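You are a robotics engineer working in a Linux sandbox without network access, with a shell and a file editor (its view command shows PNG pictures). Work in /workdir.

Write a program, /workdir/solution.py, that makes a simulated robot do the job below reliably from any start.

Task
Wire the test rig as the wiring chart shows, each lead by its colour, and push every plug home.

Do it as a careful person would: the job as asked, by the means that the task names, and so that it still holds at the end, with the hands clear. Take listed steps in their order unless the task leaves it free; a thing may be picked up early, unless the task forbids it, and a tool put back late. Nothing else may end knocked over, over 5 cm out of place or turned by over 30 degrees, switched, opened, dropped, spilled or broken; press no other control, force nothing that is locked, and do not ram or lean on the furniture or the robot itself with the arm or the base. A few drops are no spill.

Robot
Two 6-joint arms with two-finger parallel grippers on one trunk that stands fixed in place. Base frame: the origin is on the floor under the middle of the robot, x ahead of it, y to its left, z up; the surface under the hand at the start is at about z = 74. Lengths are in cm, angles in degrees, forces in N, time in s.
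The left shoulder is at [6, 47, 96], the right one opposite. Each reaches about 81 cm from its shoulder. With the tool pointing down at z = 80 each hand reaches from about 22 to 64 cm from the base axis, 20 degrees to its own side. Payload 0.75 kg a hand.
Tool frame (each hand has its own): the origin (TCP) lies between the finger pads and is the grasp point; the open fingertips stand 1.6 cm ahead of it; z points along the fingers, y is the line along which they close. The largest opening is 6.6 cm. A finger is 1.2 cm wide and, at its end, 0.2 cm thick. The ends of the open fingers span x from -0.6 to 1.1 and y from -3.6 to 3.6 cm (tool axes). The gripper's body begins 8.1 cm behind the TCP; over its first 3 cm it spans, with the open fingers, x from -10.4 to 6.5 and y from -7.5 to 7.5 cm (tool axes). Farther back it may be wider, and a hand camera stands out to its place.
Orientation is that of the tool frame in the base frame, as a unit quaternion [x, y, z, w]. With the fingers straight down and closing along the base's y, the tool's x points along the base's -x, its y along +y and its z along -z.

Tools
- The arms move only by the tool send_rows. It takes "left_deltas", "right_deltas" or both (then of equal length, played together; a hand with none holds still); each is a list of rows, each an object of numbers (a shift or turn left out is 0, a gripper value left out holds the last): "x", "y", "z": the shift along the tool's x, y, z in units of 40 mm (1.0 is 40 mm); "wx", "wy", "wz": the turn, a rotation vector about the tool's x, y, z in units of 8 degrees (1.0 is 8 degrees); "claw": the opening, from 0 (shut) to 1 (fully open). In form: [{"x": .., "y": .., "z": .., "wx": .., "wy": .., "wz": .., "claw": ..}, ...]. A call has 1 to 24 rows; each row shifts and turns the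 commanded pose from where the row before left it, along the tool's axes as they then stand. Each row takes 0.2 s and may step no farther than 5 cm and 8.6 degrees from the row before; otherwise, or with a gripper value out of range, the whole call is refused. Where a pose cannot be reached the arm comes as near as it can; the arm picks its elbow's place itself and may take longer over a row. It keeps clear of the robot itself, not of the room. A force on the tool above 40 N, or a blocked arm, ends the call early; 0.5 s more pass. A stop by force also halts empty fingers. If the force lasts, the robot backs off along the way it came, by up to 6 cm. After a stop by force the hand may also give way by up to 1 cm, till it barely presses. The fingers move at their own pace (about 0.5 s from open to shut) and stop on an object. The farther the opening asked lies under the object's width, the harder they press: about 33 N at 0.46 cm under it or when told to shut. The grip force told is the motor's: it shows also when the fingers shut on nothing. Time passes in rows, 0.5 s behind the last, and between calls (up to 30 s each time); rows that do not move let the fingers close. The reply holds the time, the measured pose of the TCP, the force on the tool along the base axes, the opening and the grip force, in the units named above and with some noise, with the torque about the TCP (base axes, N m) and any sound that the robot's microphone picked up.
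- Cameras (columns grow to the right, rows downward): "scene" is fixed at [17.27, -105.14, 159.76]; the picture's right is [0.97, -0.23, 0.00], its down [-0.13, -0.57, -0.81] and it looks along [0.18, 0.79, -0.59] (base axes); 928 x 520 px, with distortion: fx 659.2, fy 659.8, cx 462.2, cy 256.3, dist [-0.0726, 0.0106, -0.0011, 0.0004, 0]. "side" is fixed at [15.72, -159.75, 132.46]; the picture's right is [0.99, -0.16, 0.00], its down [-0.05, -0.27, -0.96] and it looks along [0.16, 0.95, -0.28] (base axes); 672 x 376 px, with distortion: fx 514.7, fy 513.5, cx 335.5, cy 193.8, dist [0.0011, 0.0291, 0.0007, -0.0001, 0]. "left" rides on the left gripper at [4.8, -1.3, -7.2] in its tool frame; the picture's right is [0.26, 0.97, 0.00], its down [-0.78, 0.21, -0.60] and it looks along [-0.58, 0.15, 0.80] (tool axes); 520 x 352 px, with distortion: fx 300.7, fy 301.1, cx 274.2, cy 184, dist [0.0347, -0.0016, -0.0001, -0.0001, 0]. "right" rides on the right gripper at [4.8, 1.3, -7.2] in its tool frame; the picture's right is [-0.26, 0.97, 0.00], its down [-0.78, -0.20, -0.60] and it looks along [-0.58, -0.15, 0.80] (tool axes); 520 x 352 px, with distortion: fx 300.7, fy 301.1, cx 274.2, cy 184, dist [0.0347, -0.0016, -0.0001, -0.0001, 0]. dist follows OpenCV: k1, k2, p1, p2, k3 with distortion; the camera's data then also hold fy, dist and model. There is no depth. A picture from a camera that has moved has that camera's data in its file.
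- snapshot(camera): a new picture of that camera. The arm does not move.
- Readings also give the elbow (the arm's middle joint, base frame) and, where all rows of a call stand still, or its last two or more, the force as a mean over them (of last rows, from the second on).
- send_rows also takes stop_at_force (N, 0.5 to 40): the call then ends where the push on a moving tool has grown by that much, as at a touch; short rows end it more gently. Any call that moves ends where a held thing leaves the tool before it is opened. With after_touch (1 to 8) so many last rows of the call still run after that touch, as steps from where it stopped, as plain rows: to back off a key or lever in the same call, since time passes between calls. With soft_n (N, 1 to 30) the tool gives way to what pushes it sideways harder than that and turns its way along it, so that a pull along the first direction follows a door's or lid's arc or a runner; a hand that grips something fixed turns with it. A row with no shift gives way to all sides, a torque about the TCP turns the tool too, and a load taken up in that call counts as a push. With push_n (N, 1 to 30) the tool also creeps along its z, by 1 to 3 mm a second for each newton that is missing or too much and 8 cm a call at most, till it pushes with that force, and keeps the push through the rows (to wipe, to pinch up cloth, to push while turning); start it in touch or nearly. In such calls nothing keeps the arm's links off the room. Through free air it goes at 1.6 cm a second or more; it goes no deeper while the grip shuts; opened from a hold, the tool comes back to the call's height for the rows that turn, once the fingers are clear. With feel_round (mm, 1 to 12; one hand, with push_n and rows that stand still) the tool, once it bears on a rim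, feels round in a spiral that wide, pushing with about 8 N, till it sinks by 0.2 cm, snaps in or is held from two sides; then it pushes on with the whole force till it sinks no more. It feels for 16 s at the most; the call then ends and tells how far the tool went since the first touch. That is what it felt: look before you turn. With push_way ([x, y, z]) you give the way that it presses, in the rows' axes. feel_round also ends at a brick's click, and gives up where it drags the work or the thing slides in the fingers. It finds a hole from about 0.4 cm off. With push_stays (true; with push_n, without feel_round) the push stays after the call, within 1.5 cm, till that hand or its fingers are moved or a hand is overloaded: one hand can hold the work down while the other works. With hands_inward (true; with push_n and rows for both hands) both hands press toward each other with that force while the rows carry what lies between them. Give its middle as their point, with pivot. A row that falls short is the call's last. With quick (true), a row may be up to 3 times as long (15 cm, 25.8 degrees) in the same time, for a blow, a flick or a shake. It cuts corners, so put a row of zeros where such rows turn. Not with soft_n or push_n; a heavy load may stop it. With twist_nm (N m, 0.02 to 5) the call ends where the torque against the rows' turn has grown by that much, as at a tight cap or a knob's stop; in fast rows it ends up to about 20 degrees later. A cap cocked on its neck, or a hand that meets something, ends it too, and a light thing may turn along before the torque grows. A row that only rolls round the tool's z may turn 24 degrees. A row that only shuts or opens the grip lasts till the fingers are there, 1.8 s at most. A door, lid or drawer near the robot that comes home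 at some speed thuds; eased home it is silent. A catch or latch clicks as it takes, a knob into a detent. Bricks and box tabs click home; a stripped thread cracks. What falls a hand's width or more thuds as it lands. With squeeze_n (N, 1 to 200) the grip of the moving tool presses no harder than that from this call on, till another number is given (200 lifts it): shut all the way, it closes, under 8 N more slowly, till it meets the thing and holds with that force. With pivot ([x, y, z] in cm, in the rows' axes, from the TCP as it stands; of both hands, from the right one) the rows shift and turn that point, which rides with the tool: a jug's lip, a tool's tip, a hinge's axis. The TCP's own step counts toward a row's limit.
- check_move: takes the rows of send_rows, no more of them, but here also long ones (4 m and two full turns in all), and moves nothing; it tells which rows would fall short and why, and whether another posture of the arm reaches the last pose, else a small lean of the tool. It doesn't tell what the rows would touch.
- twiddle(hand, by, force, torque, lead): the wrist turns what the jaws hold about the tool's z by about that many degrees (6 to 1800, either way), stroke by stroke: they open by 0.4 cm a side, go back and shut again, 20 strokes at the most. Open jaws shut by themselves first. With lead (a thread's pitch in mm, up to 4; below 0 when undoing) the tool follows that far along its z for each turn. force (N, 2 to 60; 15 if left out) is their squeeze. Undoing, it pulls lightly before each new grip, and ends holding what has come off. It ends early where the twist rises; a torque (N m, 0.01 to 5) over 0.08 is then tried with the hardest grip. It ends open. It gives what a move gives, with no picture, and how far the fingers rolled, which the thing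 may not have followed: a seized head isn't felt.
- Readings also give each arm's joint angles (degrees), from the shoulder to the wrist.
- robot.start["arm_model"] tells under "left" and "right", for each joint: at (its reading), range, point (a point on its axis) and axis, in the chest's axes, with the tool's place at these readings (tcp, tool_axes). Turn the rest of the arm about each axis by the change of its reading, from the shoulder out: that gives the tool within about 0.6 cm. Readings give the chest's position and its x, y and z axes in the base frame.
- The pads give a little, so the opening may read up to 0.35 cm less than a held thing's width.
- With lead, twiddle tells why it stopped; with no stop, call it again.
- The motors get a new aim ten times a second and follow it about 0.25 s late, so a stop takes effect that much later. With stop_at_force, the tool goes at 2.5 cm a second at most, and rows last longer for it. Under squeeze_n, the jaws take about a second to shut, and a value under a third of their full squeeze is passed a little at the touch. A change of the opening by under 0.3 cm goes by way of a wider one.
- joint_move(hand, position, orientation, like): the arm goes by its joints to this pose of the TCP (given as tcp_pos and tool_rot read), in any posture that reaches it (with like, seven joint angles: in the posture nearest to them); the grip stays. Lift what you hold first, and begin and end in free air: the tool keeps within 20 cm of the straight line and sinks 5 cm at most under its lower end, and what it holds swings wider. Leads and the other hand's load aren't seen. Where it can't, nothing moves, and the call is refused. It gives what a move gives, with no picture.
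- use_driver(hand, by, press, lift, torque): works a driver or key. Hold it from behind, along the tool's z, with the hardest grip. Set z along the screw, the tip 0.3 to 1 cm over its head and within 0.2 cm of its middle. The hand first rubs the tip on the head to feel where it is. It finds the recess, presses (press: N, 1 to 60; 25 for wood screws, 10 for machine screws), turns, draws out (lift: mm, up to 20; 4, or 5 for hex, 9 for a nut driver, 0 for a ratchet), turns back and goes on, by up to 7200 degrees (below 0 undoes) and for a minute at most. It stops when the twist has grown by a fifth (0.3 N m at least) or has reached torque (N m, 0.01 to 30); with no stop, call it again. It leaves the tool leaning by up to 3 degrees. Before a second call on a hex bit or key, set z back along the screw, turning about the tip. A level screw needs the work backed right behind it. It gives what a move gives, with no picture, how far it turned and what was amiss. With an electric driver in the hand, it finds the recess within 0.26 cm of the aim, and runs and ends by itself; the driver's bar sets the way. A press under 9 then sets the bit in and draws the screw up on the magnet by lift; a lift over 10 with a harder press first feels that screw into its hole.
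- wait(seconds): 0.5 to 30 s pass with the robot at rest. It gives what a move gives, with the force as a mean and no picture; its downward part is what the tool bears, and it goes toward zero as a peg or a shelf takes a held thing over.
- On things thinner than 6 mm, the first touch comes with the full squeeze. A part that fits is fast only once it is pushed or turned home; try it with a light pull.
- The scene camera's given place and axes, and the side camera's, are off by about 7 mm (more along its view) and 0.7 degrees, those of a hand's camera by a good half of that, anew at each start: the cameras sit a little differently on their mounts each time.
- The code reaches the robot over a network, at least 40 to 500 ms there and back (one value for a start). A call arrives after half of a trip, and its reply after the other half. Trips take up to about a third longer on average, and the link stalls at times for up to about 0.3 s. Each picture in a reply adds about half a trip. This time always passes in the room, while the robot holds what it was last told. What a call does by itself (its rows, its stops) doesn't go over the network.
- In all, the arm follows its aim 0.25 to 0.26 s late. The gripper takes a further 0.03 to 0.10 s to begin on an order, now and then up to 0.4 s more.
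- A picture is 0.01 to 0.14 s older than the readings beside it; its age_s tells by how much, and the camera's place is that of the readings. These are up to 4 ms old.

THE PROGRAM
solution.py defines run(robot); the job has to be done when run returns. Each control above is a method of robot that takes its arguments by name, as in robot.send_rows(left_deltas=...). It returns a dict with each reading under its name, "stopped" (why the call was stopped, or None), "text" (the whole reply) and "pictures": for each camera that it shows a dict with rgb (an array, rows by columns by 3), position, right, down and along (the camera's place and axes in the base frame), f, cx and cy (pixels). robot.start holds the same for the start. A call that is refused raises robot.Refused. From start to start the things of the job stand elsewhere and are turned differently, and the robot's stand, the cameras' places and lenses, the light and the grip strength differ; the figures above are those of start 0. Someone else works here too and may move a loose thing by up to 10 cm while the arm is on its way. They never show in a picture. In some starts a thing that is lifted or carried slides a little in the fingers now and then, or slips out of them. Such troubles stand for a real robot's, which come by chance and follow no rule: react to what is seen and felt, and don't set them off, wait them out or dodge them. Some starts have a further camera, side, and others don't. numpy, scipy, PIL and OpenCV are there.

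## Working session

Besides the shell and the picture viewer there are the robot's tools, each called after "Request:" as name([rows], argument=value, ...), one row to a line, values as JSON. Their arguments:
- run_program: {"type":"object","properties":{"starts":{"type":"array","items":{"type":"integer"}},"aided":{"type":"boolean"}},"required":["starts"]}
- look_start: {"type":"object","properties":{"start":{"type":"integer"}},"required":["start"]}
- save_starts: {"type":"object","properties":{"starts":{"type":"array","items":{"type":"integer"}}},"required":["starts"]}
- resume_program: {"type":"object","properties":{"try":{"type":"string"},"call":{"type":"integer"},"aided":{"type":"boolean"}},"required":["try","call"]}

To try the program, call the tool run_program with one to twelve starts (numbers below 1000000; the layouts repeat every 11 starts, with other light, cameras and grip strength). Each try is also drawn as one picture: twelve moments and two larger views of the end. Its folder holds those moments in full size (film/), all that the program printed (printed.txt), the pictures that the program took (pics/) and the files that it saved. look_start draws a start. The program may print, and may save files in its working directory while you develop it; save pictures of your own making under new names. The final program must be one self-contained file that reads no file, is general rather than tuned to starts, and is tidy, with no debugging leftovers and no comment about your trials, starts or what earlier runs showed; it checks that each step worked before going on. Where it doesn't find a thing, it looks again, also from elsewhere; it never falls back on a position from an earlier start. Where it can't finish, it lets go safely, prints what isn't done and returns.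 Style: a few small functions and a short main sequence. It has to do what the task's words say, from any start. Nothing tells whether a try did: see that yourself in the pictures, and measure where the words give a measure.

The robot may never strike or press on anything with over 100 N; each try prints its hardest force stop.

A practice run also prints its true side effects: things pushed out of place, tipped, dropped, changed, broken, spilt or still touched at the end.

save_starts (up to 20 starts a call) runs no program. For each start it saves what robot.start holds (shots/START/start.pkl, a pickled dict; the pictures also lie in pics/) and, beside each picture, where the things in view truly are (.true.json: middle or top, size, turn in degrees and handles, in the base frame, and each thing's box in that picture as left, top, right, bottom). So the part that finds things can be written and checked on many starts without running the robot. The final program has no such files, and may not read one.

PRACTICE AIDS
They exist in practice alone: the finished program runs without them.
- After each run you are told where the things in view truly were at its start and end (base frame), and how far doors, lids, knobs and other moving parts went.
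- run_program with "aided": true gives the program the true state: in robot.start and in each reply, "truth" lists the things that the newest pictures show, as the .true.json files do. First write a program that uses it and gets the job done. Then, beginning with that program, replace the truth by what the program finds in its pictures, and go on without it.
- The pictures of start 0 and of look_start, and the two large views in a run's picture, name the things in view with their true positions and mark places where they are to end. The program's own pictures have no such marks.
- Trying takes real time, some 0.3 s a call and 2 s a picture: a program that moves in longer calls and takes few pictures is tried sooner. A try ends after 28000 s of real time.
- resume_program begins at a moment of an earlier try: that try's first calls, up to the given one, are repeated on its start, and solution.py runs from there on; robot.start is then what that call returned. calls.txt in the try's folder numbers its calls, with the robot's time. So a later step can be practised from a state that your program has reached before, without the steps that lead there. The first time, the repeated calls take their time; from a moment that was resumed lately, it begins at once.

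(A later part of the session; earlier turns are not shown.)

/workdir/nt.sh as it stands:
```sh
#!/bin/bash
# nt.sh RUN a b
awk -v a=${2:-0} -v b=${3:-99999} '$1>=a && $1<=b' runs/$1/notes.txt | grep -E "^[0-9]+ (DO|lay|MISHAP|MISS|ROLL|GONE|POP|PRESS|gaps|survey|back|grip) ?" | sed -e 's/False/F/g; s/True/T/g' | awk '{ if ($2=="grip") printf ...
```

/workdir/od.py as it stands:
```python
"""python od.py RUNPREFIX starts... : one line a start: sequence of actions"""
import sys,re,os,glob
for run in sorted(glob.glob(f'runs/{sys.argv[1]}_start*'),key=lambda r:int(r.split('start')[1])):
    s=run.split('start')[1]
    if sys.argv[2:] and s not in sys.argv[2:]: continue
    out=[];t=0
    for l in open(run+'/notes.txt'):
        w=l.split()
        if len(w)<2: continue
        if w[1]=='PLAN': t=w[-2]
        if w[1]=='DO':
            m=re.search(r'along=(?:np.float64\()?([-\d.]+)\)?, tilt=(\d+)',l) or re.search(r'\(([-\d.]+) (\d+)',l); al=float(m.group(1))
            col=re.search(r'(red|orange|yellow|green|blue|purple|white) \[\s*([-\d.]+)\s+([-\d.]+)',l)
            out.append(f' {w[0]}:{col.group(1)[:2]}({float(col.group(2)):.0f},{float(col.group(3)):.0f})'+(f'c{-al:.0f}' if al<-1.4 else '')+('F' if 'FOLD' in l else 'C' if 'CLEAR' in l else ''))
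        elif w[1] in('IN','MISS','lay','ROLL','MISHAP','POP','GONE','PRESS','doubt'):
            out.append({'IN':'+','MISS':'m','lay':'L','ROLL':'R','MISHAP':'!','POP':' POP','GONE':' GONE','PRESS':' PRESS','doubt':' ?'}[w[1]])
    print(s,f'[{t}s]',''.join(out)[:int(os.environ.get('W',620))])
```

Request:
run_program(starts=[55,56,57,58,59,60,61,62,63,64,65])

```text
start 55: the program ran to its end; ended at 1095 s after 741 calls; force stops 0; side effects: none; picture: runs/025_start55/film.png
truly, at the start (base frame, cm): red lead middle [36.0, 39.3, 74.3]; red plug middle [48.0, 42.7, 74.6], turned -89.0 degrees; red plug middle [48.2, 36.5, 74.6], turned -89.0 degrees; orange lead middle [35.6, 17.7, 74.7]; orange plug middle [47.8, 17.8, 74.6], turned -101.0 degrees; orange plug middle [46.6, 11.7, 74.6], turned -101.0 degrees; blue lead middle [26.2, 18.0, 74.2]; blue plug middle [36.3, 25.7, 74.7], turned -67.0 degrees; blue plug middle [38.7, 20.0, 74.7], turned -67.0 degrees; white lead middle [34.0, -6.0, 74.3]; white plug middle [46.5, -5.2, 74.6], turned -100.0 degrees; white plug middle [45.4, -11.3, 74.6], turned -100.0 degrees; purple lead middle [39.1, 7.8, 74.3]; purple plug middle [51.6, 6.4, 74.6], turned -111.0 degrees; purple plug middle [49.4, 0.6, 74.6], turned -111.0 degrees; green lead middle [36.4, -37.9, 74.3]
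truly, at the end (base frame, cm): red lead middle [44.7, 23.8, 76.4]; red plug middle [53.8, 10.4, 77.2], turned -90.0 degrees; red plug middle [53.8, 37.3, 77.2], turned -89.0 degrees; orange lead middle [42.0, 36.8, 75.8]; orange plug middle [53.8, 41.7, 77.2], turned -89.0 degrees; orange plug middle [53.8, 30.2, 77.2], turned -90.0 degrees; blue lead middle [42.6, 16.0, 75.5]; blue plug middle [54.0, 25.8, 77.2], turned -89.0 degrees; blue plug middle [54.0, 6.0, 77.2], turned -90.0 degrees; white lead middle [42.2, 9.8, 75.7]; white plug middle [53.8, 18.3, 77.2], turned -89.0 degrees; white plug middle [53.8, 1.6, 77.3], turned -89.0 degrees; purple lead middle [42.0, -9.1, 75.4]; purple plug middle [53.8, -2.8, 77.2], turned -90.0 degrees; purple plug middle [53.8, -15.1, 77.2], turned -90.0 degrees; green lead middle [43.7, -15.2, 75.7]

start 56: the program ran to its end; ended at 1118 s after 692 calls; force stops 0; side effects: none; picture: runs/025_start56/film.png
truly, at the start (base frame, cm): red lead middle [33.1, 37.8, 74.3]; red plug middle [44.9, 42.1, 74.6], turned -85.0 degrees; red plug middle [45.5, 35.9, 74.6], turned -85.0 degrees; orange lead middle [37.8, 18.1, 74.8]; orange plug middle [50.1, 19.4, 74.6], turned -99.0 degrees; orange plug middle [49.1, 13.2, 74.6], turned -99.0 degrees; blue lead middle [29.7, 17.3, 74.3]; blue plug middle [41.8, 21.0, 74.7], turned -87.0 degrees; blue plug middle [42.1, 14.8, 74.7], turned -87.0 degrees; white lead middle [34.2, -5.6, 74.4]; white plug middle [47.0, -6.9, 74.6], turned -110.0 degrees; white plug middle [44.1, -12.6, 74.6], turned -108.0 degrees; purple lead middle [33.7, -1.0, 74.4]; purple plug middle [44.1, 6.1, 74.6], turned -73.0 degrees; purple plug middle [46.0, 0.2, 74.6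], turned -72.0 degrees; green lead middle [34.8, -38.9, 74.3]
truly, at the end (base frame, cm): red lead middle [44.7, 23.8, 76.6]; red plug middle [53.8, 10.4, 77.2], turned -89.0 degrees; red plug middle [53.8, 37.3, 77.2], turned -89.0 degrees; orange lead middle [42.0, 36.1, 75.8]; orange plug middle [53.7, 41.7, 77.3], turned -89.0 degrees; orange plug middle [53.8, 30.2, 77.3], turned -90.0 degrees; blue lead middle [42.6, 16.0, 75.6]; blue plug middle [54.0, 25.8, 77.2], turned -89.0 degrees; blue plug middle [54.0, 6.0, 77.3], turned -90.0 degrees; white lead middle [42.2, 10.0, 75.7]; white plug middle [53.8, 18.3, 77.3], turned -89.0 degrees; white plug middle [53.8, 1.6, 77.3], turned -90.0 degrees; purple lead middle [41.9, -8.7, 75.5]; purple plug middle [53.7, -2.8, 77.2], turned -90.0 degrees; purple plug middle [53.8, -15.1, 77.3], turned -91.0 degrees; green lead middle [43.8, -15.1, 75.8]

start 57: the program ran to its end; ended at 1423 s after 736 calls; force stops 0; side effects: none; picture: runs/025_start57/film.png
truly, at the start (base frame, cm): red lead middle [37.4, 41.0, 74.4]; red plug middle [50.1, 45.3, 74.6], turned -82.0 degrees; red plug middle [48.7, 40.0, 74.6], turned -80.0 degrees; orange lead middle [31.5, 15.1, 74.3]; orange plug middle [43.4, 19.3, 74.6], turned -85.0 degrees; orange plug middle [43.9, 13.1, 74.6], turned -85.0 degrees; blue lead middle [40.9, 33.4, 74.4]; blue plug middle [53.4, 33.9, 74.7], turned -103.0 degrees; blue plug middle [52.6, 27.8, 74.7], turned -102.0 degrees; white lead middle [38.5, -9.0, 74.3]; white plug middle [50.4, -5.3, 74.6], turned -87.0 degrees; white plug middle [50.7, -11.5, 74.6], turned -87.0 degrees; purple lead middle [40.2, 3.0, 74.3]; purple plug middle [52.0, 7.2,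 74.6], turned -85.0 degrees; purple plug middle [52.6, 1.0, 74.6], turned -85.0 degrees; green lead middle [29.4, -33.2, 74.4]
truly, at the end (base frame, cm): red lead middle [44.6, 23.9, 76.6]; red plug middle [53.8, 10.4, 77.3], turned -90.0 degrees; red plug middle [53.8, 37.3, 77.2], turned -89.0 degrees; orange lead middle [41.9, 36.4, 75.5]; orange plug middle [53.8, 41.7, 77.2], turned -89.0 degrees; orange plug middle [53.7, 30.2, 77.3], turned -90.0 degrees; blue lead middle [42.5, 16.1, 75.5]; blue plug middle [53.9, 25.8, 77.3], turned -89.0 degrees; blue plug middle [53.9, 6.0, 77.3], turned -90.0 degrees; white lead middle [42.3, 10.0, 75.6]; white plug middle [53.8, 18.3, 77.3], turned -89.0 degrees; white plug middle [53.8, 1.6, 77.2], turned -90.0 degrees; purple lead middle [42.0, -8.6, 75.5]; purple plug middle [53.8, -2.8, 77.2], turned -90.0 degrees; purple plug middle [53.8, -15.0, 77.2], turned -90.0 degrees; green lead middle [43.8, -15.1, 75.7]

start 58: the program ran to its end; ended at 1119 s after 600 calls; force stops 0; side effects: none; picture: runs/025_start58/film.png
truly, at the start (base frame, cm): red lead middle [34.0, 35.4, 74.4]; red plug middle [42.3, 44.9, 74.6], turned -59.0 degrees; red plug middle [45.6, 39.7, 74.6], turned -58.0 degrees; orange lead middle [33.7, 14.4, 74.3]; orange plug middle [44.4, 17.5, 74.6], turned -70.0 degrees; orange plug middle [46.5, 11.7, 74.6], turned -70.0 degrees; blue lead middle [29.1, 31.9, 74.4]; blue plug middle [41.9, 33.2, 74.7], turned -97.0 degrees; blue plug middle [40.7, 27.0, 74.7], turned -99.0 degrees; white lead middle [35.6, -5.9, 74.3]; white plug middle [47.4, -1.8, 74.6], turned -86.0 degrees; white plug middle [47.9, -8.0, 74.6], turned -86.0 degrees; purple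 lead middle [27.2, 9.1, 74.3]; purple plug middle [39.8, 8.7, 74.6], turned -106.0 degrees; purple plug middle [38.0, 2.7, 74.6], turned -106.0 degrees; green lead middle [34.8, -21.3, 74.3]
truly, at the end (base frame, cm): red lead middle [38.8, 28.8, 75.6]; red plug middle [48.8, 42.3, 77.2], turned -90.0 degrees; red plug middle [48.8, 15.4, 77.2], turned -90.0 degrees; orange lead middle [38.3, 41.0, 75.7]; orange plug middle [48.8, 35.2, 77.2], turned -90.0 degrees; orange plug middle [48.8, 46.7, 77.3], turned -90.0 degrees; blue lead middle [37.6, 20.8, 75.4]; blue plug middle [49.0, 30.8, 77.2], turned -90.0 degrees; blue plug middle [49.0, 11.0, 77.2], turned -91.0 degrees; white lead middle [37.2, 15.1, 75.8]; white plug middle [48.8, 23.3, 77.3], turned -89.0 degrees; white plug middle [48.7, 6.6, 77.3], turned -90.0 degrees; purple lead middle [37.0, -3.7, 75.5]; purple plug middle [48.8, 2.2, 77.2], turned -90.0 degrees; purple plug middle [48.8, -10.1, 77.2], turned -90.0 degrees; green lead middle [37.2, -9.6, 75.6]

start 59: the program ran to its end; ended at 1441 s after 826 calls; force stops 0; side effects: none; picture: runs/025_start59/film.png
truly, at the start (base frame, cm): red lead middle [28.0, 47.7, 74.3]; red plug middle [40.2, 44.9, 74.6], turned -117.0 degrees; red plug middle [37.3, 39.4, 74.6], turned -117.0 degrees; orange lead middle [27.4, 25.8, 74.4]; orange plug middle [39.0, 20.8, 74.7], turned -118.0 degrees; orange plug middle [35.1, 16.2, 74.7], turned -128.0 degrees; blue lead middle [31.0, 24.3, 74.4]; blue plug middle [40.3, 33.0, 74.7], turned -65.0 degrees; blue plug middle [43.2, 27.4, 74.7], turned -60.0 degrees; white lead middle [26.2, -9.9, 74.3]; white plug middle [36.8, -3.3, 74.6], turned -72.0 degrees;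 white plug middle [38.7, -9.2, 74.6], turned -72.0 degrees; purple lead middle [34.0, 3.6, 74.3]; purple plug middle [46.6, 3.7, 74.6], turned -104.0 degrees; purple plug middle [45.1, -2.3, 74.6], turned -104.0 degrees; green lead middle [35.6, -36.4, 74.3]
truly, at the end (base frame, cm): red lead middle [39.7, 28.9, 76.5]; red plug middle [48.8, 15.4, 77.3], turned -90.0 degrees; red plug middle [48.8, 42.3, 77.2], turned -90.0 degrees; orange lead middle [36.9, 41.4, 75.5]; orange plug middle [48.8, 46.7, 77.3], turned -90.0 degrees; orange plug middle [48.8, 35.2, 77.2], turned -90.0 degrees; blue lead middle [37.6, 20.9, 75.4]; blue plug middle [49.0, 30.8, 77.2], turned -89.0 degrees; blue plug middle [49.0, 11.0, 77.2], turned -90.0 degrees; white lead middle [37.2, 14.9, 75.7]; white plug middle [48.8, 23.3, 77.3], turned -89.0 degrees; white plug middle [48.8, 6.6, 77.2], turned -90.0 degrees; purple lead middle [36.9, -3.7, 75.5]; purple plug middle [48.8, 2.2, 77.2], turned -89.0 degrees; purple plug middle [48.8, -10.1, 77.3], turned -90.0 degrees; green lead middle [37.1, -9.6, 75.5]
Trouble: stopped in row 11 (right hand): the held thing left the tool; the commanded pose is now the measured one

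start 60: the program ran to its end; ended at 937 s after 599 calls; force stops 0; side effects: none; picture: runs/025_start60/film.png
truly, at the start (base frame, cm): red lead middle [27.8, 41.5, 74.3]; red plug middle [39.5, 45.8, 74.6], turned -84.0 degrees; red plug middle [40.1, 39.6, 74.6], turned -84.0 degrees; orange lead middle [27.9, 16.3, 74.5]; orange plug middle [39.0, 11.0, 75.1], turned -128.0 degrees; orange plug middle [36.9, 7.9, 74.7], turned -120.0 degrees; blue lead middle [34.4, 13.7, 74.3]; blue plug middle [46.3, 18.6, 74.7], turned -88.0 degrees; blue plug middle [46.9, 12.3, 74.7], turned -80.0 degrees; white lead middle [29.9, -5.5, 74.3]; white plug middle [42.4, -5.4, 74.6], turned -104.0 degrees; white plug middle [40.9, -11.5, 74.6], turned -104.0 degrees; purple lead middle [34.4, 3.4, 74.3]; purple plug middle [46.6, 6.2, 74.6], turned -90.0 degrees; purple plug middle [46.4, 0.0, 74.6], turned -92.0 degrees; green lead middle [31.0, -34.7, 74.3]
truly, at the end (base frame, cm): red lead middle [39.7, 23.8, 76.7]; red plug middle [48.8, 10.4, 77.3], turned -89.0 degrees; red plug middle [48.7, 37.3, 77.2], turned -89.0 degrees; orange lead middle [36.9, 36.7, 76.0]; orange plug middle [48.7, 41.7, 77.3], turned -89.0 degrees; orange plug middle [48.8, 30.2, 77.2], turned 92.0 degrees; blue lead middle [37.5, 15.8, 75.6]; blue plug middle [49.0, 25.8, 77.2], turned -90.0 degrees; blue plug middle [48.9, 6.0, 77.2], turned -90.0 degrees; white lead middle [37.3, 10.1, 75.6]; white plug middle [48.8, 18.3, 77.2], turned -90.0 degrees; white plug middle [48.8, 1.6, 77.2], turned -90.0 degrees; purple lead middle [37.0, -8.6, 75.6]; purple plug middle [48.8, -2.8, 77.3], turned -90.0 degrees; purple plug middle [48.7, -15.1, 77.3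], turned -91.0 degrees; green lead middle [38.8, -15.1, 75.8]

start 61: the program ran to its end; ended at 1413 s after 864 calls; force stops 0; side effects: none; picture: runs/025_start61/film.png
truly, at the start (base frame, cm): red lead middle [34.5, 52.2, 74.3]; red plug middle [46.9, 50.2, 74.6], turned -113.0 degrees; red plug middle [44.4, 44.5, 74.6], turned -113.0 degrees; orange lead middle [31.5, 16.3, 74.4]; orange plug middle [42.5, 22.3, 74.6], turned -75.0 degrees; orange plug middle [44.1, 16.3, 74.6], turned -76.0 degrees; blue lead middle [35.8, 27.0, 74.3]; blue plug middle [47.2, 32.5, 74.7], turned -79.0 degrees; blue plug middle [48.4, 26.5, 74.7], turned -79.0 degrees; white lead middle [34.8, -0.8, 74.3]; white plug middle [47.1, -3.4, 74.6], turned -116.0 degrees; white plug middle [44.4, -8.9, 74.6], turned -116.0 degrees; purple lead middle [40.6, 12.4, 74.3]; purple plug middle [52.8, 9.6, 74.6], turned -117.0 degrees; purple plug middle [50.0, 4.1, 74.6], turned -117.0 degrees; green lead middle [39.3, -21.5, 74.4]
truly, at the end (base frame, cm): red lead middle [44.8, 28.9, 76.6]; red plug middle [53.8, 15.4, 77.2], turned -91.0 degrees; red plug middle [53.8, 42.3, 77.2], turned -90.0 degrees; orange lead middle [41.9, 41.3, 75.5]; orange plug middle [53.8, 46.7, 77.2], turned -90.0 degrees; orange plug middle [53.8, 35.2, 77.2], turned -90.0 degrees; blue lead middle [42.6, 20.7, 75.6]; blue plug middle [54.0, 30.8, 77.2], turned -89.0 degrees; blue plug middle [54.0, 11.0, 77.2], turned -90.0 degrees; white lead middle [42.3, 15.2, 75.4]; white plug middle [53.8, 23.3, 77.2], turned -90.0 degrees; white plug middle [53.8, 6.6, 77.2], turned -91.0 degrees; purple lead middle [41.9, -3.9, 75.5]; purple plug middle [53.8, 2.2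, 77.2], turned -90.0 degrees; purple plug middle [53.8, -10.1, 77.2], turned -90.0 degrees; green lead middle [42.1, -9.7, 75.5]

start 62: the program ran to its end; ended at 1175 s after 784 calls; force stops 0; side effects: none; picture: runs/025_start62/film.png
truly, at the start (base frame, cm): red lead middle [35.5, 49.0, 74.3]; red plug middle [48.0, 48.0, 74.6], turned -109.0 degrees; red plug middle [46.0, 42.1, 74.6], turned -109.0 degrees; orange lead middle [29.0, 13.9, 74.3]; orange plug middle [38.4, 22.8, 74.6], turned -59.0 degrees; orange plug middle [40.5, 17.3, 74.7], turned -59.0 degrees; blue lead middle [34.7, 31.8, 74.3]; blue plug middle [46.7, 36.0, 74.7], turned -85.0 degrees; blue plug middle [47.2, 29.8, 74.7], turned -85.0 degrees; white lead middle [27.4, -8.0, 74.3]; white plug middle [38.2, -1.6, 74.6], turned -74.0 degrees; white plug middle [39.9, -7.6, 74.6], turned -74.0 degrees; purple lead middle [35.0, 8.2, 74.4]; purple plug middle [47.2, 10.9, 74.6], turned -89.0 degrees; purple plug middle [47.2, 4.9, 74.6], turned -93.0 degrees; green lead middle [35.8, -35.1, 74.3]
truly, at the end (base frame, cm): red lead middle [39.8, 28.8, 76.6]; red plug middle [48.8, 15.4, 77.2], turned -90.0 degrees; red plug middle [48.8, 42.3, 77.2], turned -89.0 degrees; orange lead middle [36.9, 41.2, 75.5]; orange plug middle [48.8, 46.7, 77.2], turned -89.0 degrees; orange plug middle [48.8, 35.2, 77.2], turned -90.0 degrees; blue lead middle [37.6, 20.8, 75.5]; blue plug middle [48.9, 30.8, 77.3], turned -90.0 degrees; blue plug middle [49.0, 11.0, 77.2], turned -90.0 degrees; white lead middle [37.2, 15.1, 75.7]; white plug middle [48.8, 23.3, 77.3], turned -89.0 degrees; white plug middle [48.8, 6.6, 77.3], turned -90.0 degrees; purple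 lead middle [37.0, -3.6, 75.4]; purple plug middle [48.8, 2.2, 77.2], turned -91.0 degrees; purple plug middle [48.8, -10.1, 77.2], turned -90.0 degrees; green lead middle [38.8, -10.0, 75.6]

start 63: the program ran to its end; ended at 1006 s after 691 calls; force stops 0; side effects: none; picture: runs/025_start63/film.png
truly, at the start (base frame, cm): red lead middle [27.8, 52.1, 74.3]; red plug middle [40.0, 49.2, 74.6], turned -118.0 degrees; red plug middle [37.1, 43.7, 74.6], turned -118.0 degrees; orange lead middle [33.7, 23.7, 74.3]; orange plug middle [46.3, 24.6, 74.6], turned -100.0 degrees; orange plug middle [45.1, 18.5, 74.6], turned -100.0 degrees; blue lead middle [35.0, 40.0, 74.3]; blue plug middle [47.6, 40.2, 74.7], turned -103.0 degrees; blue plug middle [46.3, 34.1, 74.7], turned -103.0 degrees; white lead middle [31.8, 2.5, 74.3]; white plug middle [43.9, -0.9, 74.6], turned -115.0 degrees; white plug middle [40.7, -6.1, 74.6], turned -119.0 degrees; purple lead middle [33.3, 6.4, 74.3]; purple plug middle [44.6, 11.4, 74.6], turned -84.0 degrees; purple plug middle [46.0, 5.3, 74.6], turned -82.0 degrees; green lead middle [27.9, -34.1, 74.3]
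truly, at the end (base frame, cm): red lead middle [39.6, 28.9, 76.6]; red plug middle [48.8, 15.4, 77.3], turned -90.0 degrees; red plug middle [48.8, 42.3, 77.2], turned -89.0 degrees; orange lead middle [37.0, 41.2, 75.5]; orange plug middle [48.8, 46.7, 77.2], turned -90.0 degrees; orange plug middle [48.8, 35.2, 77.3], turned -89.0 degrees; blue lead middle [37.6, 20.8, 75.5]; blue plug middle [49.0, 30.8, 77.3], turned -89.0 degrees; blue plug middle [49.0, 11.0, 77.2], turned -91.0 degrees; white lead middle [37.5, 13.4, 75.5]; white plug middle [48.8, 23.3, 77.3], turned -89.0 degrees; white plug middle [48.8, 6.6, 77.2], turned -89.0 degrees; purple lead middle [37.9, -0.6, 75.4]; purple plug middle [48.7, 2.2, 77.2], turned -91.0 degrees; purple plug middle [48.8, -10.1, 77.2], turned -90.0 degrees; green lead middle [38.8, -10.0, 75.7]

start 64: the program ran to its end; ended at 1021 s after 694 calls; force stops 0; side effects: none; picture: runs/025_start64/film.png
truly, at the start (base frame, cm): red lead middle [34.9, 32.2, 74.3]; red plug middle [44.3, 40.4, 74.6], turned -63.0 degrees; red plug middle [47.1, 34.9, 74.6], turned -63.0 degrees; orange lead middle [32.8, 8.6, 74.4]; orange plug middle [45.3, 9.5, 74.6], turned -100.0 degrees; orange plug middle [44.2, 3.4, 74.6], turned -100.0 degrees; blue lead middle [35.3, 22.4, 74.3]; blue plug middle [47.0, 27.3, 74.7], turned -82.0 degrees; blue plug middle [48.0, 21.2, 74.7], turned -82.0 degrees; white lead middle [31.5, -11.1, 74.4]; white plug middle [42.0, -4.1, 74.6], turned -69.0 degrees; white plug middle [43.8, -9.9, 74.6], turned -70.0 degrees; purple lead middle [40.4, 5.4, 74.3]; purple plug middle [52.8, 5.1, 74.6], turned -106.0 degrees; purple plug middle [51.3, -0.9, 74.6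], turned -105.0 degrees; green lead middle [30.8, -37.4, 74.3]
truly, at the end (base frame, cm): red lead middle [44.8, 23.9, 76.7]; red plug middle [53.8, 10.4, 77.3], turned -90.0 degrees; red plug middle [53.7, 37.3, 77.3], turned -89.0 degrees; orange lead middle [43.1, 35.8, 75.6]; orange plug middle [53.8, 30.2, 77.2], turned -90.0 degrees; orange plug middle [53.8, 41.7, 77.3], turned -90.0 degrees; blue lead middle [42.5, 16.0, 75.4]; blue plug middle [53.8, 25.8, 77.2], turned -90.0 degrees; blue plug middle [54.0, 6.0, 77.2], turned -90.0 degrees; white lead middle [42.2, 10.1, 75.7]; white plug middle [53.8, 18.3, 77.3], turned -90.0 degrees; white plug middle [53.8, 1.6, 77.2], turned -90.0 degrees; purple lead middle [42.0, -8.5, 75.3]; purple plug middle [53.7, -2.8, 77.1], turned -89.0 degrees; purple plug middle [53.8, -15.1, 77.2], turned -90.0 degrees; green lead middle [42.2, -14.6, 75.6]

start 65: the program ran to its end; ended at 1440 s after 870 calls; force stops 0; side effects: none; picture: runs/025_start65/film.png
truly, at the start (base frame, cm): red lead middle [37.9, 40.8, 74.3]; red plug middle [50.3, 42.6, 74.6], turned -96.0 degrees; red plug middle [49.6, 36.4, 74.6], turned -96.0 degrees; orange lead middle [36.9, 7.8, 74.5]; orange plug middle [45.3, 17.1, 74.7], turned -59.0 degrees; orange plug middle [48.7, 11.9, 74.6], turned -55.0 degrees; blue lead middle [39.7, 13.3, 74.4]; blue plug middle [48.1, 22.8, 74.7], turned -54.0 degrees; blue plug middle [51.5, 17.6, 74.7], turned -56.0 degrees; white lead middle [38.5, -15.9, 74.3]; white plug middle [47.1, -6.9, 74.6], turned -58.0 degrees; white plug middle [50.5, -12.1, 74.6], turned -58.0 degrees; purple lead middle [35.7, 6.4, 74.8]; purple plug middle [48.2, 7.1, 74.7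], turned -102.0 degrees; purple plug middle [47.0, 0.8, 74.6], turned -100.0 degrees; green lead middle [37.0, -32.2, 74.3]
truly, at the end (base frame, cm): red lead middle [44.8, 23.9, 76.7]; red plug middle [53.7, 10.4, 77.3], turned -90.0 degrees; red plug middle [53.8, 37.3, 77.2], turned -89.0 degrees; orange lead middle [43.5, 31.5, 75.6]; orange plug middle [53.8, 41.7, 77.2], turned -89.0 degrees; orange plug middle [53.8, 30.2, 77.2], turned -90.0 degrees; blue lead middle [42.9, 17.4, 75.6]; blue plug middle [54.0, 6.0, 77.2], turned 90.0 degrees; blue plug middle [54.0, 25.8, 77.2], turned 90.0 degrees; white lead middle [44.0, 9.8, 75.8]; white plug middle [53.8, 1.7, 77.3], turned -92.0 degrees; white plug middle [53.8, 18.3, 77.3], turned -89.0 degrees; purple lead middle [42.2, -8.0, 75.2]; purple plug middle [53.8, -2.8, 77.3], turned -90.0 degrees; purple plug middle [53.7, -15.1, 77.2], turned -90.0 degrees; green lead middle [42.2, -14.6, 75.6]
```

```bash
cd /workdir; W=1500 python od.py 025; cat runs/025_start*/printed.txt | head -30; for s in 55 56 57 58 59 60 61 62 63 64 65; do grep gaps runs/025_start$s/notes.txt | tail -1; done
```

```text
55 [1028s]  54:gr(-7,-43)CL 70:gr(-7,-37)CL 93:re(-7,41)CL 107:re(-8,36)CL 131:or(-7,16)+ 156:or(-10,11)+ 194:ye(-5,-21)+ 221:ye(-5,-18)+ ? 261:pu(-6,-1)CL 276:pu(-8,-0)CL ? 302:bl(-18,24)mmm+ 355:bl(-14,15)mmm+ 420:re(-7,46)+ 445:re(-8,52)+ 479:wh(-9,-7)+ 512:wh(-9,-11)mmm+ 572:pu(-6,-23)+ 598:pu(-26,5)mmmmmm+ 674:gr(-7,-42)+ 698:gr(-8,-46)+
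56 [1054s]  62:wh(-8,-9)FL 92:re(-10,41)CL 106:re(-10,35)CL 129:ye(-10,-27)CL 146:ye(-13,-25)CL 173:pu(-9,-1)CL 190:pu(-11,2)CL 222:wh(-5,2)CL 239:wh(-10,-14)CL 268:or(-5,18)+ 293:or(-8,11)+ 330:bl(-14,19)c3L 355:bl(-18,24)+ 380:bl(-11,16)+ 413:wh(-8,-2)+ 442:wh(-7,-6)+ 471:re(-7,46)+ 496:re(-7,51)+ 523:pu(-7,-20)+ 548:pu(-8,-24)+ 574:gr(-8,-37)+ 599:gr(-9,-43)+ 629:ye(-7,-49)+ 653:ye(-8,-51)+
57 [1297s]  53:re(-7,38)FL 78:gr(-15,-41)CL 92:gr(-13,-33)CL 116:ye(-7,-25)+ 142:ye(-10,-20)m+ 184:pu(-3,-1)CL 199:pu(-10,-4)CL 217:pu(-8,2)CL 249:bl(-3,26)CL 266:bl(-7,35)CL 303:re(-5,44)CL 319:re(-8,32)CL 341:or(-12,18)+ 365:or(-11,13)+ 398:bl(-7,6)+ 424:bl(-9,2)+ 455:wh(-5,-7)L 482:wh(-8,-9)+ 510:wh(-8,-11)+ 541:re(-7,46)+ 565:re(-8,51)+ 593:pu(-7,-17)+ 619:pu(-8,-22)+ 644:gr(-7,-42)+ 668:gr(-8,-47)+ PRESS
58 [1042s]  54:ye(-10,-24)CL 71:ye(-12,-20)CL 98:pu(-12,-4)CL 116:pu(-9,-0)CL 147:or(-4,5)CL 163:or(-6,11)CL 191:bl(-10,20)+ 216:bl(-9,25)+ 252:re(-5,33)+ 276:re(-9,37)+ 307:or(-7,3)+ 333:or(-10,-1)+ 366:wh(-3,-8)+ 394:wh(-5,-10)+ 424:pu(-7,-20)+ 450:pu(-8,-24)+ 478:gr(-4,-32)+ 504:gr(-8,-36)+ 535:ye(-7,-43)+ 559:ye(-8,-47)+
59 [1367s]  53:or(-11,14)FL 80:gr(-3,-38)CL 95:gr(-4,-43)CL 119:ye(-7,-22)CL 136:ye(-14,-27)CL 164:pu(-5,-9)CL 181:bl(-7,21)CL 198:bl(-11,25)CL 237:re(-10,38)CL 253:re(-13,33)CL 277:or(-10,22)+ 301:or(-15,10)+ 336:bl(-7,4)+ 360:bl(-8,1)+ 392:re(-6,46)+ 417:re(-8,51)+ 448:pu(-6,-8)CL! 462:pu(-6,-11)CL 493:wh(-13,-10)+ 523:wh(-11,-13)+ 554:pu(-7,-22)mmmmmmmmL 650:pu(-6,-7)+ 675:pu(-8,-27)+ 704:gr(-7,-33)+ 730:gr(-7,-37)+ 759:ye(-7,-45)+ 784:ye(-9,-49)+
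60 [871s]  54:gr(-9,-43)CL 71:gr(-7,-38)CL 94:re(-11,44)CL 108:re(-10,38)CL 129:ye(-12,-24)+ 155:ye(-9,-19)+ 190:or(-11,9)+ 219:or(-14,6)+ 259:pu(-4,-2)CL 277:pu(-7,-0)CL 308:bl(-3,11)+ 332:bl(-4,17)+ 363:wh(-8,-7)+ 391:wh(-10,-11)m+ 430:re(-7,46)+ 454:re(-8,51)+ 481:pu(-7,-18)+ 507:pu(-7,-22)+ 533:gr(-7,-42)+ 558:gr(-8,-47)+
61 [1351s]  53:re(-8,44)CL 67:re(-11,38)CL 89:or(-13,16)CL 106:or(-11,11)CL 139:wh(-8,-10)CL 158:wh(-12,-11)CL 190:gr(-4,-25)CL 206:gr(-5,-29)CL 233:bl(-8,26)CL 249:bl(-7,20)CL 272:ye(-14,-27)+ 298:ye(-14,-20)+ 326:gr(-7,-10)m+ 358:gr(-7,-15)+ 388:pu(-5,-2)L 415:pu(-8,-5)L 441:pu(-9,-5)L 467:pu(-10,-5)L 493:pu(-10,-3)L 519:pu(-10,-3)c3L 548:pu(-12,-5)L 573:pu(-8,-5)+ 602:pu(-4,1)+ 636:wh(-8,14)+ 663:wh(-7,8)+ 692:bl(-7,22)+ 717:bl(-7,26)m+ 753:or(-8,39)+ 776:or(-6,34)+ 803:re(-7,46)+ 827:re(-8,51)+
62 [1116s]  56:wh(-10,-14)FL 85:or(-10,11)FL 114:gr(-2,-43)CL 130:gr(-4,-38)CL 153:re(-2,41)CL 169:re(-5,36)CL 194:ye(-9,-25)+ 222:ye(-6,-20)m+ 267:wh(-12,-8)CL 281:wh(-11,-21)CL 308:pu(-3,-2)CL 323:pu(-5,-4)CL 342:pu(-9,5)CL 373:or(-9,1)CL 403:or(-12,17)CL 419:or(-8,12)CL 447:bl(-3,23)+ 474:bl(-5,28)+ 507:wh(-8,-7)+ 535:wh(-8,-11)+ 568:or(-8,41)+ 590:or(-6,35)+ 617:re(-7,46)+ 642:re(-7,51)+ 668:pu(-7,-17)+ 693:pu(-8,-22)+ 719:gr(-7,-42)+ 745:gr(-8,-47)+
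63 [948s]  55:wh(-6,-8)FL 83:re(-10,43)CL 97:re(-13,37)CL 113:re(-14,42)CL 135:bl(-4,28)CL 149:bl(-5,33)CL 173:or(-4,18)CL 190:or(-6,14)CL 221:pu(-4,-1)+ ? 250:pu(-7,3)c8L 268:gr(-10,-42)CL 282:gr(-11,-36)CL 299:bl(-7,24)+ 326:bl(-7,28)+ 350:ye(-4,-29)m+ 384:ye(-6,-23)m+ 415:wh(-8,-4)+ 444:pu(-7,-6)+ 474:wh(-10,-12)+ 510:gr(-7,-42)+ 535:gr(-8,-47)+ 563:or(-8,41)+ 585:or(-6,35)mm+ 628:re(-6,46)+ 653:re(-8,51)+
64 [963s]  53:bl(-8,20)CL 67:bl(-9,26)CL 91:bl(-7,17)CL 115:re(-11,39)CL 129:re(-8,34)CL 153:or(-10,8)+ 177:or(-11,4)+ 221:ye(-6,-28)CL 238:ye(-5,-27)CL 265:pu(-4,-3)CL 281:pu(-8,-0)CL 302:pu(-6,1)CL 333:bl(-7,22)+ 357:bl(-7,14)+ 387:wh(-14,-6)L 414:wh(-13,-1)+ 443:wh(-11,-10)+ 471:re(-7,46)+ 495:re(-8,51)+ 521:pu(-7,-20)+ 546:pu(-8,-24)+ 576:gr(-15,-31)+ 601:gr(-12,-36)+ 629:ye(-7,-50)+ 653:ye(-8,-52)+
65 [1379s]  53:pu(-7,5)FL 83:re(-5,41)CL 97:re(-6,36)CL 122:ye(-15,-25)CL 138:ye(-16,-20)CL 153:ye(-13,-24)CL 181:or(-10,16)+ 206:or(-6,9)+ 245:wh(-5,-14)CL 261:wh(-9,-10)CL 290:pu(-10,0)L 324:pu(-10,18)CL 354:pu(-15,1)L 384:pu(-16,-2)+ 410:bl(-17,2)CL 425:bl(-13,3)CL ? 445:pu(-3,5)c5L 461:pu(-8,0)+ 498:bl(-7,10)+ 522:bl(-4,16)c3L 537:bl(-5,17)+ 561:wh(-7,-22)L 587:wh(-8,-11)L 615:wh(-9,-11)m+ 650:wh(-12,-21)L 665:wh(-10,-11)+ 696:gr(-6,-33)+ 722:gr(-7,-37)+ 754:re(-7,46)+ 778:re(-8,52)+ 806:ye(-7,-44)+ 830:ye(-8,-48)+
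Trouble: stopped in row 11 (right hand): the held thing left the tool; the commanded pose is now the measured one
740 gaps [-0.    0.02 -0.01  0.07  0.05  0.15  0.11 -0.6  -0.46  0.02  0.02  0.07 -0.03  0.04]
691 gaps [ 0.01 -0.05 -0.03  0.01 -0.02 -0.   -0.01 -0.07  0.12 -0.02 -0.05  0.04 -0.03 -0.01]
735 gaps [-0.    0.01  0.05  0.07 -0.02 -0.    0.09 -0.01  0.04 -0.    0.09  0.07  0.    0.05]
599 gaps [-0.05 -0.02  0.06  0.06 -0.05  0.05  0.04  0.    0.07  0.03  0.05  0.01 -0.03  0.09]
825 gaps [-0.03 -0.03 -0.01  0.02 -0.05 -0.02 -0.    0.02  0.03  0.08 -0.01  0.04  0.02 -0.01]
598 gaps [-0.08 -0.03 -0.07 -0.   -0.03 -0.07  0.06 -0.06 -0.02 -0.02  0.    0.03 -0.09 -0.06]
863 gaps [-0.   -0.01  0.01 -0.01  0.08  0.04 -0.02 -0.01  0.02 -0.05  0.07  0.11 -0.06  0.07]
783 gaps [ 0.01 -0.02  0.02  0.09 -0.02 -0.02 -0.01  0.01  0.08  0.09  0.03  0.04 -0.04  0.06]
690 gaps [-0.03  0.   -0.07 -0.01 -0.04 -0.01 -0.07 -0.03  0.04 -0.03 -0.03 -0.01  0.03  0.05]
693 gaps [-0.09 -0.04 -0.03  0.05 -0.06 -0.06  0.01 -0.05  0.04 -0.05  0.03  0.01 -0.06  0.06]
869 gaps [-0.07 -0.05 -0.09 -0.05 -0.04  0.04  0.04 -0.02  0.01  0.02  0.11  0.   -0.02 -0.03]
```

View /workdir/runs/025_start65/film.png

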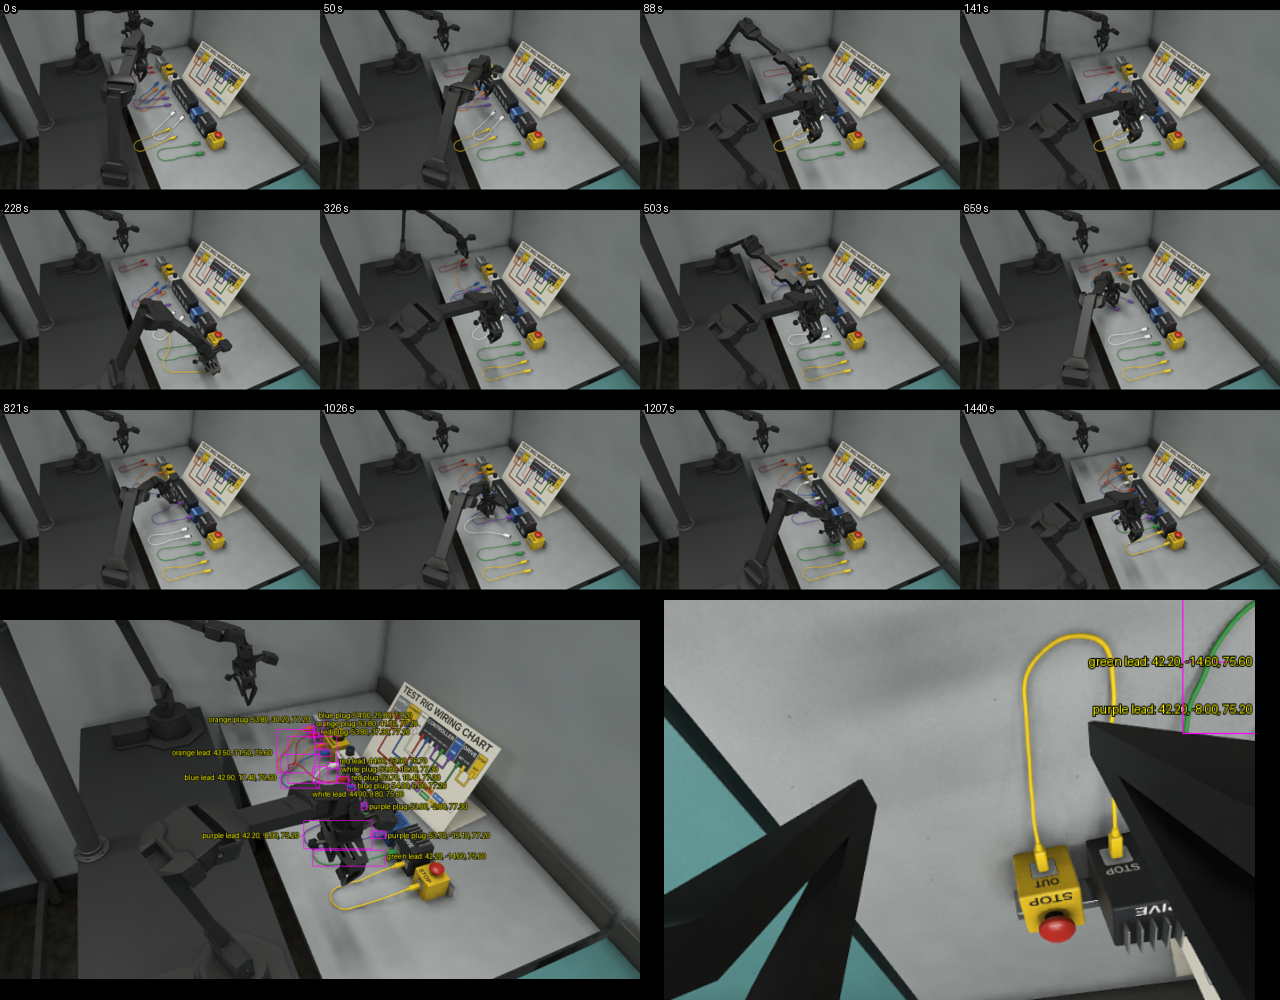

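```bash
cd /workdir; ./nt.sh 025_start61 386 575 | grep -E "DO|lay" | cut -c1-200; ./nt.sh 025_start59 550 660 | cut -c1-220
```

```text
388 DO left (-0.40 16 F) T F 0.80 purple [-5.3  -2.48  0.58] -27.23 -1.38 -16.70 g1.72
394 lay [-5.45 -2.61] -27.55 [-9.  -4.5] 20.00
415 DO left (-0.40 16 F) T F 1.20 purple [-7.7  -4.92  0.57] -18.14 -0.57 -16.70 g1.70
420 lay [-7.77 -5.13] -18.30 [-10.5  -4.5] 20.00
441 DO left (-0.40 16 F) T F 1.60 purple [-9.35 -4.89  0.57] -16.33 -0.67 -16.70 g1.75
446 lay [-9.34 -5.23] -16.70 [-12.  -3.] 28.30
467 DO left (-0.40 16 F) T F 2.00 purple [-9.76 -4.52  0.58] -20.08 -0.57 -16.70 g1.70
472 lay [-9.86 -4.62] -20.34 [-12.   -1.5] 24.66
493 DO left (-0.40 16 F) T F 2.40 purple [-9.74 -3.27  0.58] -15.85 -1.18 -16.70 g1.70
498 lay [-9.52 -3.49] -15.75 [-12.   -1.5] 29.25
519 DO left (-3.30 2 F) T F 2.60 purple [-9.89 -3.    0.6 ] -12.89 0.02 -16.70 g0.29 back
525 lay [-14.09  -2.1 ] -13.05 [-15.  -3.] 20.00
548 DO left (-0.40 16 F) T F 1.80 purple [-12.3   -5.45   0.59] -21.31 -1.34 -16.70 g1.70
553 lay [-12.15  -5.73] -21.24 [-9.  -4.5] 20.00
573 DO right (-0.40 39 F) T T 1.40 purple [-8.19 -4.59  0.57] -6.76 0.29 -16.70

550 survey pu(-7,-22,-2) pu(-8,-28,-7) gr(-7,-33,11) gr(-7,-39,5)? ye(-7,-45,-9) ye(-11,-51,-13) missing 0
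554 DO right (-0.40 39 F) T T 1.20 purple [ -7.17 -22.42   0.59] -3.54 -0.59 -4.40 g1.71
568 MISS (0 0) [-0.05  0.33  0.14] 6 [-0.08 -0.07  0.  ] 8 [ 0.08 -0.01  0.05]
575 MISS (0 0.15) [-0.08  0.16 -0.06] 6 [0.02 0.08 0.16] 8 [0.19 0.09 0.13]
584 MISS (-0.20 0) [-0.05  0.07  0.03] 6 [-0.09  0.07  0.15] 8 [0.05 0.06 0.15]
591 MISS (0.20 0) [-0.16 -0.25 -0.5 ] 6 [-0.19  0.24  0.06] 8 [0.12 0.13 0.07]
600 MISS (0 -0.20) [-0.14 -0.07 -0.11] 6 [-0.29  0.26 -0.21] 8 [-0.29  0.24 -0.25]
607 MISS (0 0.35) [-0.15  0.06 -0.19] 6 [-0.37  0.18  0.27] 8 [-0.26 -0.01 -0.05]
616 MISS (-0.35 0.10) [-0.09  0.23  0.1 ] 6 [-0.23 -0.    0.07] 8 [-0.08  0.05  0.09]
623 MISS (0.35 0.10) [-0.27 -0.35 -0.85] 6 [-0.33  1.05  0.71] 8 [-0.32  1.02  0.51]
624 lay [-4.49 -3.72] 0.04 [-6.  -7.5] -20.00
644 survey pu(-6,-7,-14) pu(-8,-26,-50) gr(-7,-33,11) gr(-7,-39,2)? ye(-7,-45,-10) ye(-11,-51,-13) missing 0
650 DO left (-0.40 21 F) T T 1.60 purple [-5.75 -7.47  0.58] -14.01 -1.99 -4.40 g1.72
```

```bash
cd /workdir && grep -E " (MISS|IN|hold|DO|reg) " runs/025_start55/notes.txt | sed -n 1,200p | awk '$1>295' | cut -c1-190; grep seat runs/025_start55/notes.txt | awk '$1>715' | cut -c1-150
```

```text
302 DO left (-0.40 21 False) True True 0.00 blue [-17.87  23.89   0.71] 20.51 -1.35 24.25
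309 hold [ 0.06 -1.58 -0.18] [ 0.08 -0.01  0.06] 1.50
315 MISS (0 0) [-0.1   0.06 -0.01] 6 [-0.02 -0.13 -0.08] 8 [-0.01 -0.1  -0.17]
322 MISS (0 0.15) [-0.02  0.13  0.03] 6 [-0.02 -0.12  0.09] 8 [ 0.02 -0.1  -0.04]
325 hold [ 0.1  -1.2  -0.69] [-0.07 -0.01  0.05] 1.49
331 MISS (-0.20 0) [-0.04 -0.01 -0.04] 6 [-0.06 -0.19 -0.14] 8 [-0.04 -0.18 -0.19]
341 IN (0.20 0) [ 0.02 -0.07  0.02] 6 [ 0.27  0.15 -0.03] 8 [ 0.64  0.18 -0.02] 10 [ 0.9   0.15 -0.04]
355 DO left (-0.40 17 False) True True 0.00 blue [-13.89  15.26   0.7 ] -39.20 -0.67 4.40
363 hold [ 0.09 -0.23 -0.54] [-0. -0.  0.] 1.49
369 MISS (0 0) [0.09 0.04 0.04] 6 [-0.11 -0.09  0.03] 8 [-0.1  -0.06 -0.02]
376 MISS (0 0.15) [ 0.03 -0.09  0.06] 6 [-0.11 -0.25  0.04] 8 [-0.07 -0.28  0.03]
379 hold [-0.    0.02 -0.04] [ 0.   -0.   -0.01] 1.49
385 MISS (-0.20 0) [ 0.15 -0.04 -0.01] 6 [-0.09 -0.38 -0.03] 8 [-0.08 -0.42 -0.07]
396 IN (0.20 0) [-0.    0.08 -0.01] 6 [0.28 0.22 0.02] 8 [0.72 0.24 0.02] 10 [ 0.9   0.25 -0.01] 13 [ 1.16  0.27 -0.02]
420 DO left (-0.40 17 False) True True 0.00 red [-7.04 46.11  0.65] 7.35 0.58 35.76
428 hold [ 0.13  1.73 -0.05] [ 0.11  0.   -0.08] 1.19
437 IN (0 0) [-0.06 -0.18 -0.03] 6 [ 0.18  0.09 -0.1 ] 8 [ 0.45  0.07 -0.11] 10 [ 0.63  0.09 -0.11]
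445 DO left (-0.40 21 False) True True 0.00 red [-8.   51.64  0.64] 40.56 0.38 8.80
454 hold [-0.02 -1.28 -0.04] [ 0.16 -0.02  0.08] 1.20
463 IN (0 0) [-0.   -0.02 -0.  ] 6 [ 0.15  0.12 -0.1 ] 8 [ 0.32  0.13 -0.09] 10 [ 0.59  0.18 -0.11]
479 DO left (-0.40 26 False) True True 0.00 white [-8.83 -6.71  0.55] -12.15 3.26 16.70
488 hold [ 0.03 -2.22  0.39] [-0.    0.   -0.03] 1.73
498 IN (0 0) [-0.    0.18 -0.06] 6 [0.22 0.07 0.03] 8 [0.44 0.09 0.02]
512 DO left (-0.40 35 False) True True 0.00 white [ -9.39 -11.3    0.56] -54.66 4.70 0.00
521 hold [ 0.01 -2.37 -1.08] [-0.19  0.01 -0.04] 1.70
527 MISS (0 0) [0.04 0.12 0.01] 6 [-0.02 -0.07  0.02] 8 [ 0.01 -0.11 -0.04]
534 MISS (0 0.15) [-0.08  0.01 -0.03] 6 [ 0.   -0.15  0.2 ] 8 [ 0.04 -0.12  0.15]
537 hold [-0.05  0.14 -0.25] [-0.06 -0.01 -0.  ] 1.68
543 MISS (-0.20 0) [-0.11 -0.02  0.03] 6 [-0.06 -0.16 -0.  ] 8 [-0.03 -0.14 -0.04]
553 IN (0.20 0) [0.1  0.03 0.02] 6 [0.13 0.05 0.12] 8 [0.38 0.13 0.08] 10 [0.61 0.15 0.08]
572 DO right (-0.40 21 False) True True 2.00 purple [ -6.26 -22.81   0.59] -27.73 -2.49 -16.70
579 hold [ 0.14 -1.14 -0.1 ] [-0.03 -0.01  0.  ] 1.68
588 IN (0 0) [ 0.12 -0.04  0.03] 6 [0.22 0.07 0.11] 8 [0.45 0.08 0.1 ] 10 [0.67 0.08 0.09]
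598 DO right (-0.40 35 False) True True 0.00 purple [-26.38   5.21   0.57] 93.56 0.57 -4.40
606 hold [ 0.06 -3.05 -0.5 ] [-0.06 -0.01  0.15] 1.70
612 MISS (0 0) [-0.09  0.11  0.  ] 6 [-0.21  0.35  0.07] 8 [-0.2   0.37  0.03]
619 MISS (0 0.15) [-0.03 -0.1  -0.42] 6 [-0.    0.07  0.1 ] 8 [0.14 0.06 0.07]
622 hold [-0.1  -1.37  0.67] [0.01 0.01 0.03] 1.70
628 MISS (-0.20 0) [-0.1   0.09 -0.01] 6 [0.05 0.03 0.13] 8 [0.19 0.07 0.12]
635 MISS (0.20 0) [-0.06  0.14  0.02] 6 [-0.2   0.4  -0.04] 8 [-0.19  0.43 -0.06]
638 hold [-0.06 -2.06  0.44] [0.04 0.01 0.06] 1.70
644 MISS (0 -0.20) [-0.04  0.07  0.04] 6 [-0.16  0.23 -0.23] 8 [-0.15  0.25 -0.25]
651 MISS (0 0.35) [-0.11  0.24  0.05] 6 [0.01 0.1  0.44] 8 [0.18 0.1  0.42]
654 hold [ 0.09  4.78 -0.16] [ 0.05 -0.   -0.07] 1.70
664 IN (-0.35 0.10) [-0.14 -0.04 -0.11] 6 [ 0.08 -0.01  0.1 ] 8 [0.27 0.08 0.1 ] 10 [0.33 0.1  0.08] 13 [0.46 0.1  0.1 ]
674 DO right (-0.40 21 False) True True 0.00 green [ -6.97 -42.05   0.67] -6.11 -0.19 -24.21
682 reg 1 1.00 26 0.59 [ 0.01  0.   -0.  ]
682 reg 8 1.00 24 0.55 [ 0.06 -0.05  0.05]
682 hold [ 0.02 -2.45 -0.22] [ 0.09 -0.03 -0.07] 1.49
690 IN (0 0) [-0.05  0.03  0.03] 6 [ 0.37 -0.01  0.1 ] 8 [0.87 0.06 0.09]
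698 DO right (-0.40 21 False) True True 0.00 green [ -7.55 -46.13   0.68] -52.14 1.64 -8.80
707 hold [ 0.09 -2.88 -0.03] [ 0.1  -0.01  0.07] 1.49
716 IN (0 0) [-0.09  0.1   0.08] 6 [0.3  0.01 0.12] 8 [0.78 0.04 0.11] 10 [0.99 0.07 0.11]
731 reg 1 0.90 12 0.21 [-0.03 -0.04 -0.03]
731 reg 8 0.90 62 0.97 [-0.29 -0.19  0.02]
738 reg 8 0.90 29 0.94 [ 0.25 -0.24 -0.21]
740 reg 8 0.90 35 0.97 [ 0.22  0.01 -0.17]
720 seat CONTROLLER socket 5 36 0.80 0.96 [-0.02  0.04  0.03] 0.47 15.65
723 seat SUPPLY socket 2 38 0.88 0.99 [-0.02  0.12  0.01] 2.38 18.86
723 seat SUPPLY socket 1 30 0.68 0.99 [0.   0.02 0.05] -3.32 19.56
725 seat SCANNER socket 2 46 1.00 0.99 [-0.07  0.    0.05] 0.51 18.88
725 seat SCANNER socket 1 28 0.65 0.99 [ 0.01 -0.03  0.02] -3.17 19.59
727 seat CAMERA socket 1 47 1.00 0.99 [-0.13  0.04  0.05] 0.38 19.65
729 seat CONTROLLER socket 2 31 0.69 0.99 [-0.11  0.11  0.03] 0.84 18.97
729 seat CONTROLLER socket 1 30 0.68 0.99 [-0.15  0.08  0.02] -0.31 19.65
731 seat CONTROLLER socket 4 39 0.83 0.95 [ 0.46 -0.28  0.12] 1.15 18.71
731 seat CONTROLLER socket 3 35 0.74 0.99 [ 0.52 -0.22  0.09] -2.78 19.46
734 seat FORCE socket 1 39 0.87 0.95 [-0.02 -0.    0.03] -1.12 18.83
736 seat DRIVE socket 2 25 0.62 0.98 [0.03 0.03 0.02] 2.19 19.86
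736 seat DRIVE socket 1 34 0.76 0.95 [-0.07  0.04  0.  ] -0.15 19.19
738 seat STOP socket 1 17 0.41 0.99 [ 0.04 -0.08  0.01] -2.31 19.38
740 seat STOP socket 1 25 0.62 0.99 [-0.04 -0.05  0.05] -0.44 19.41
```

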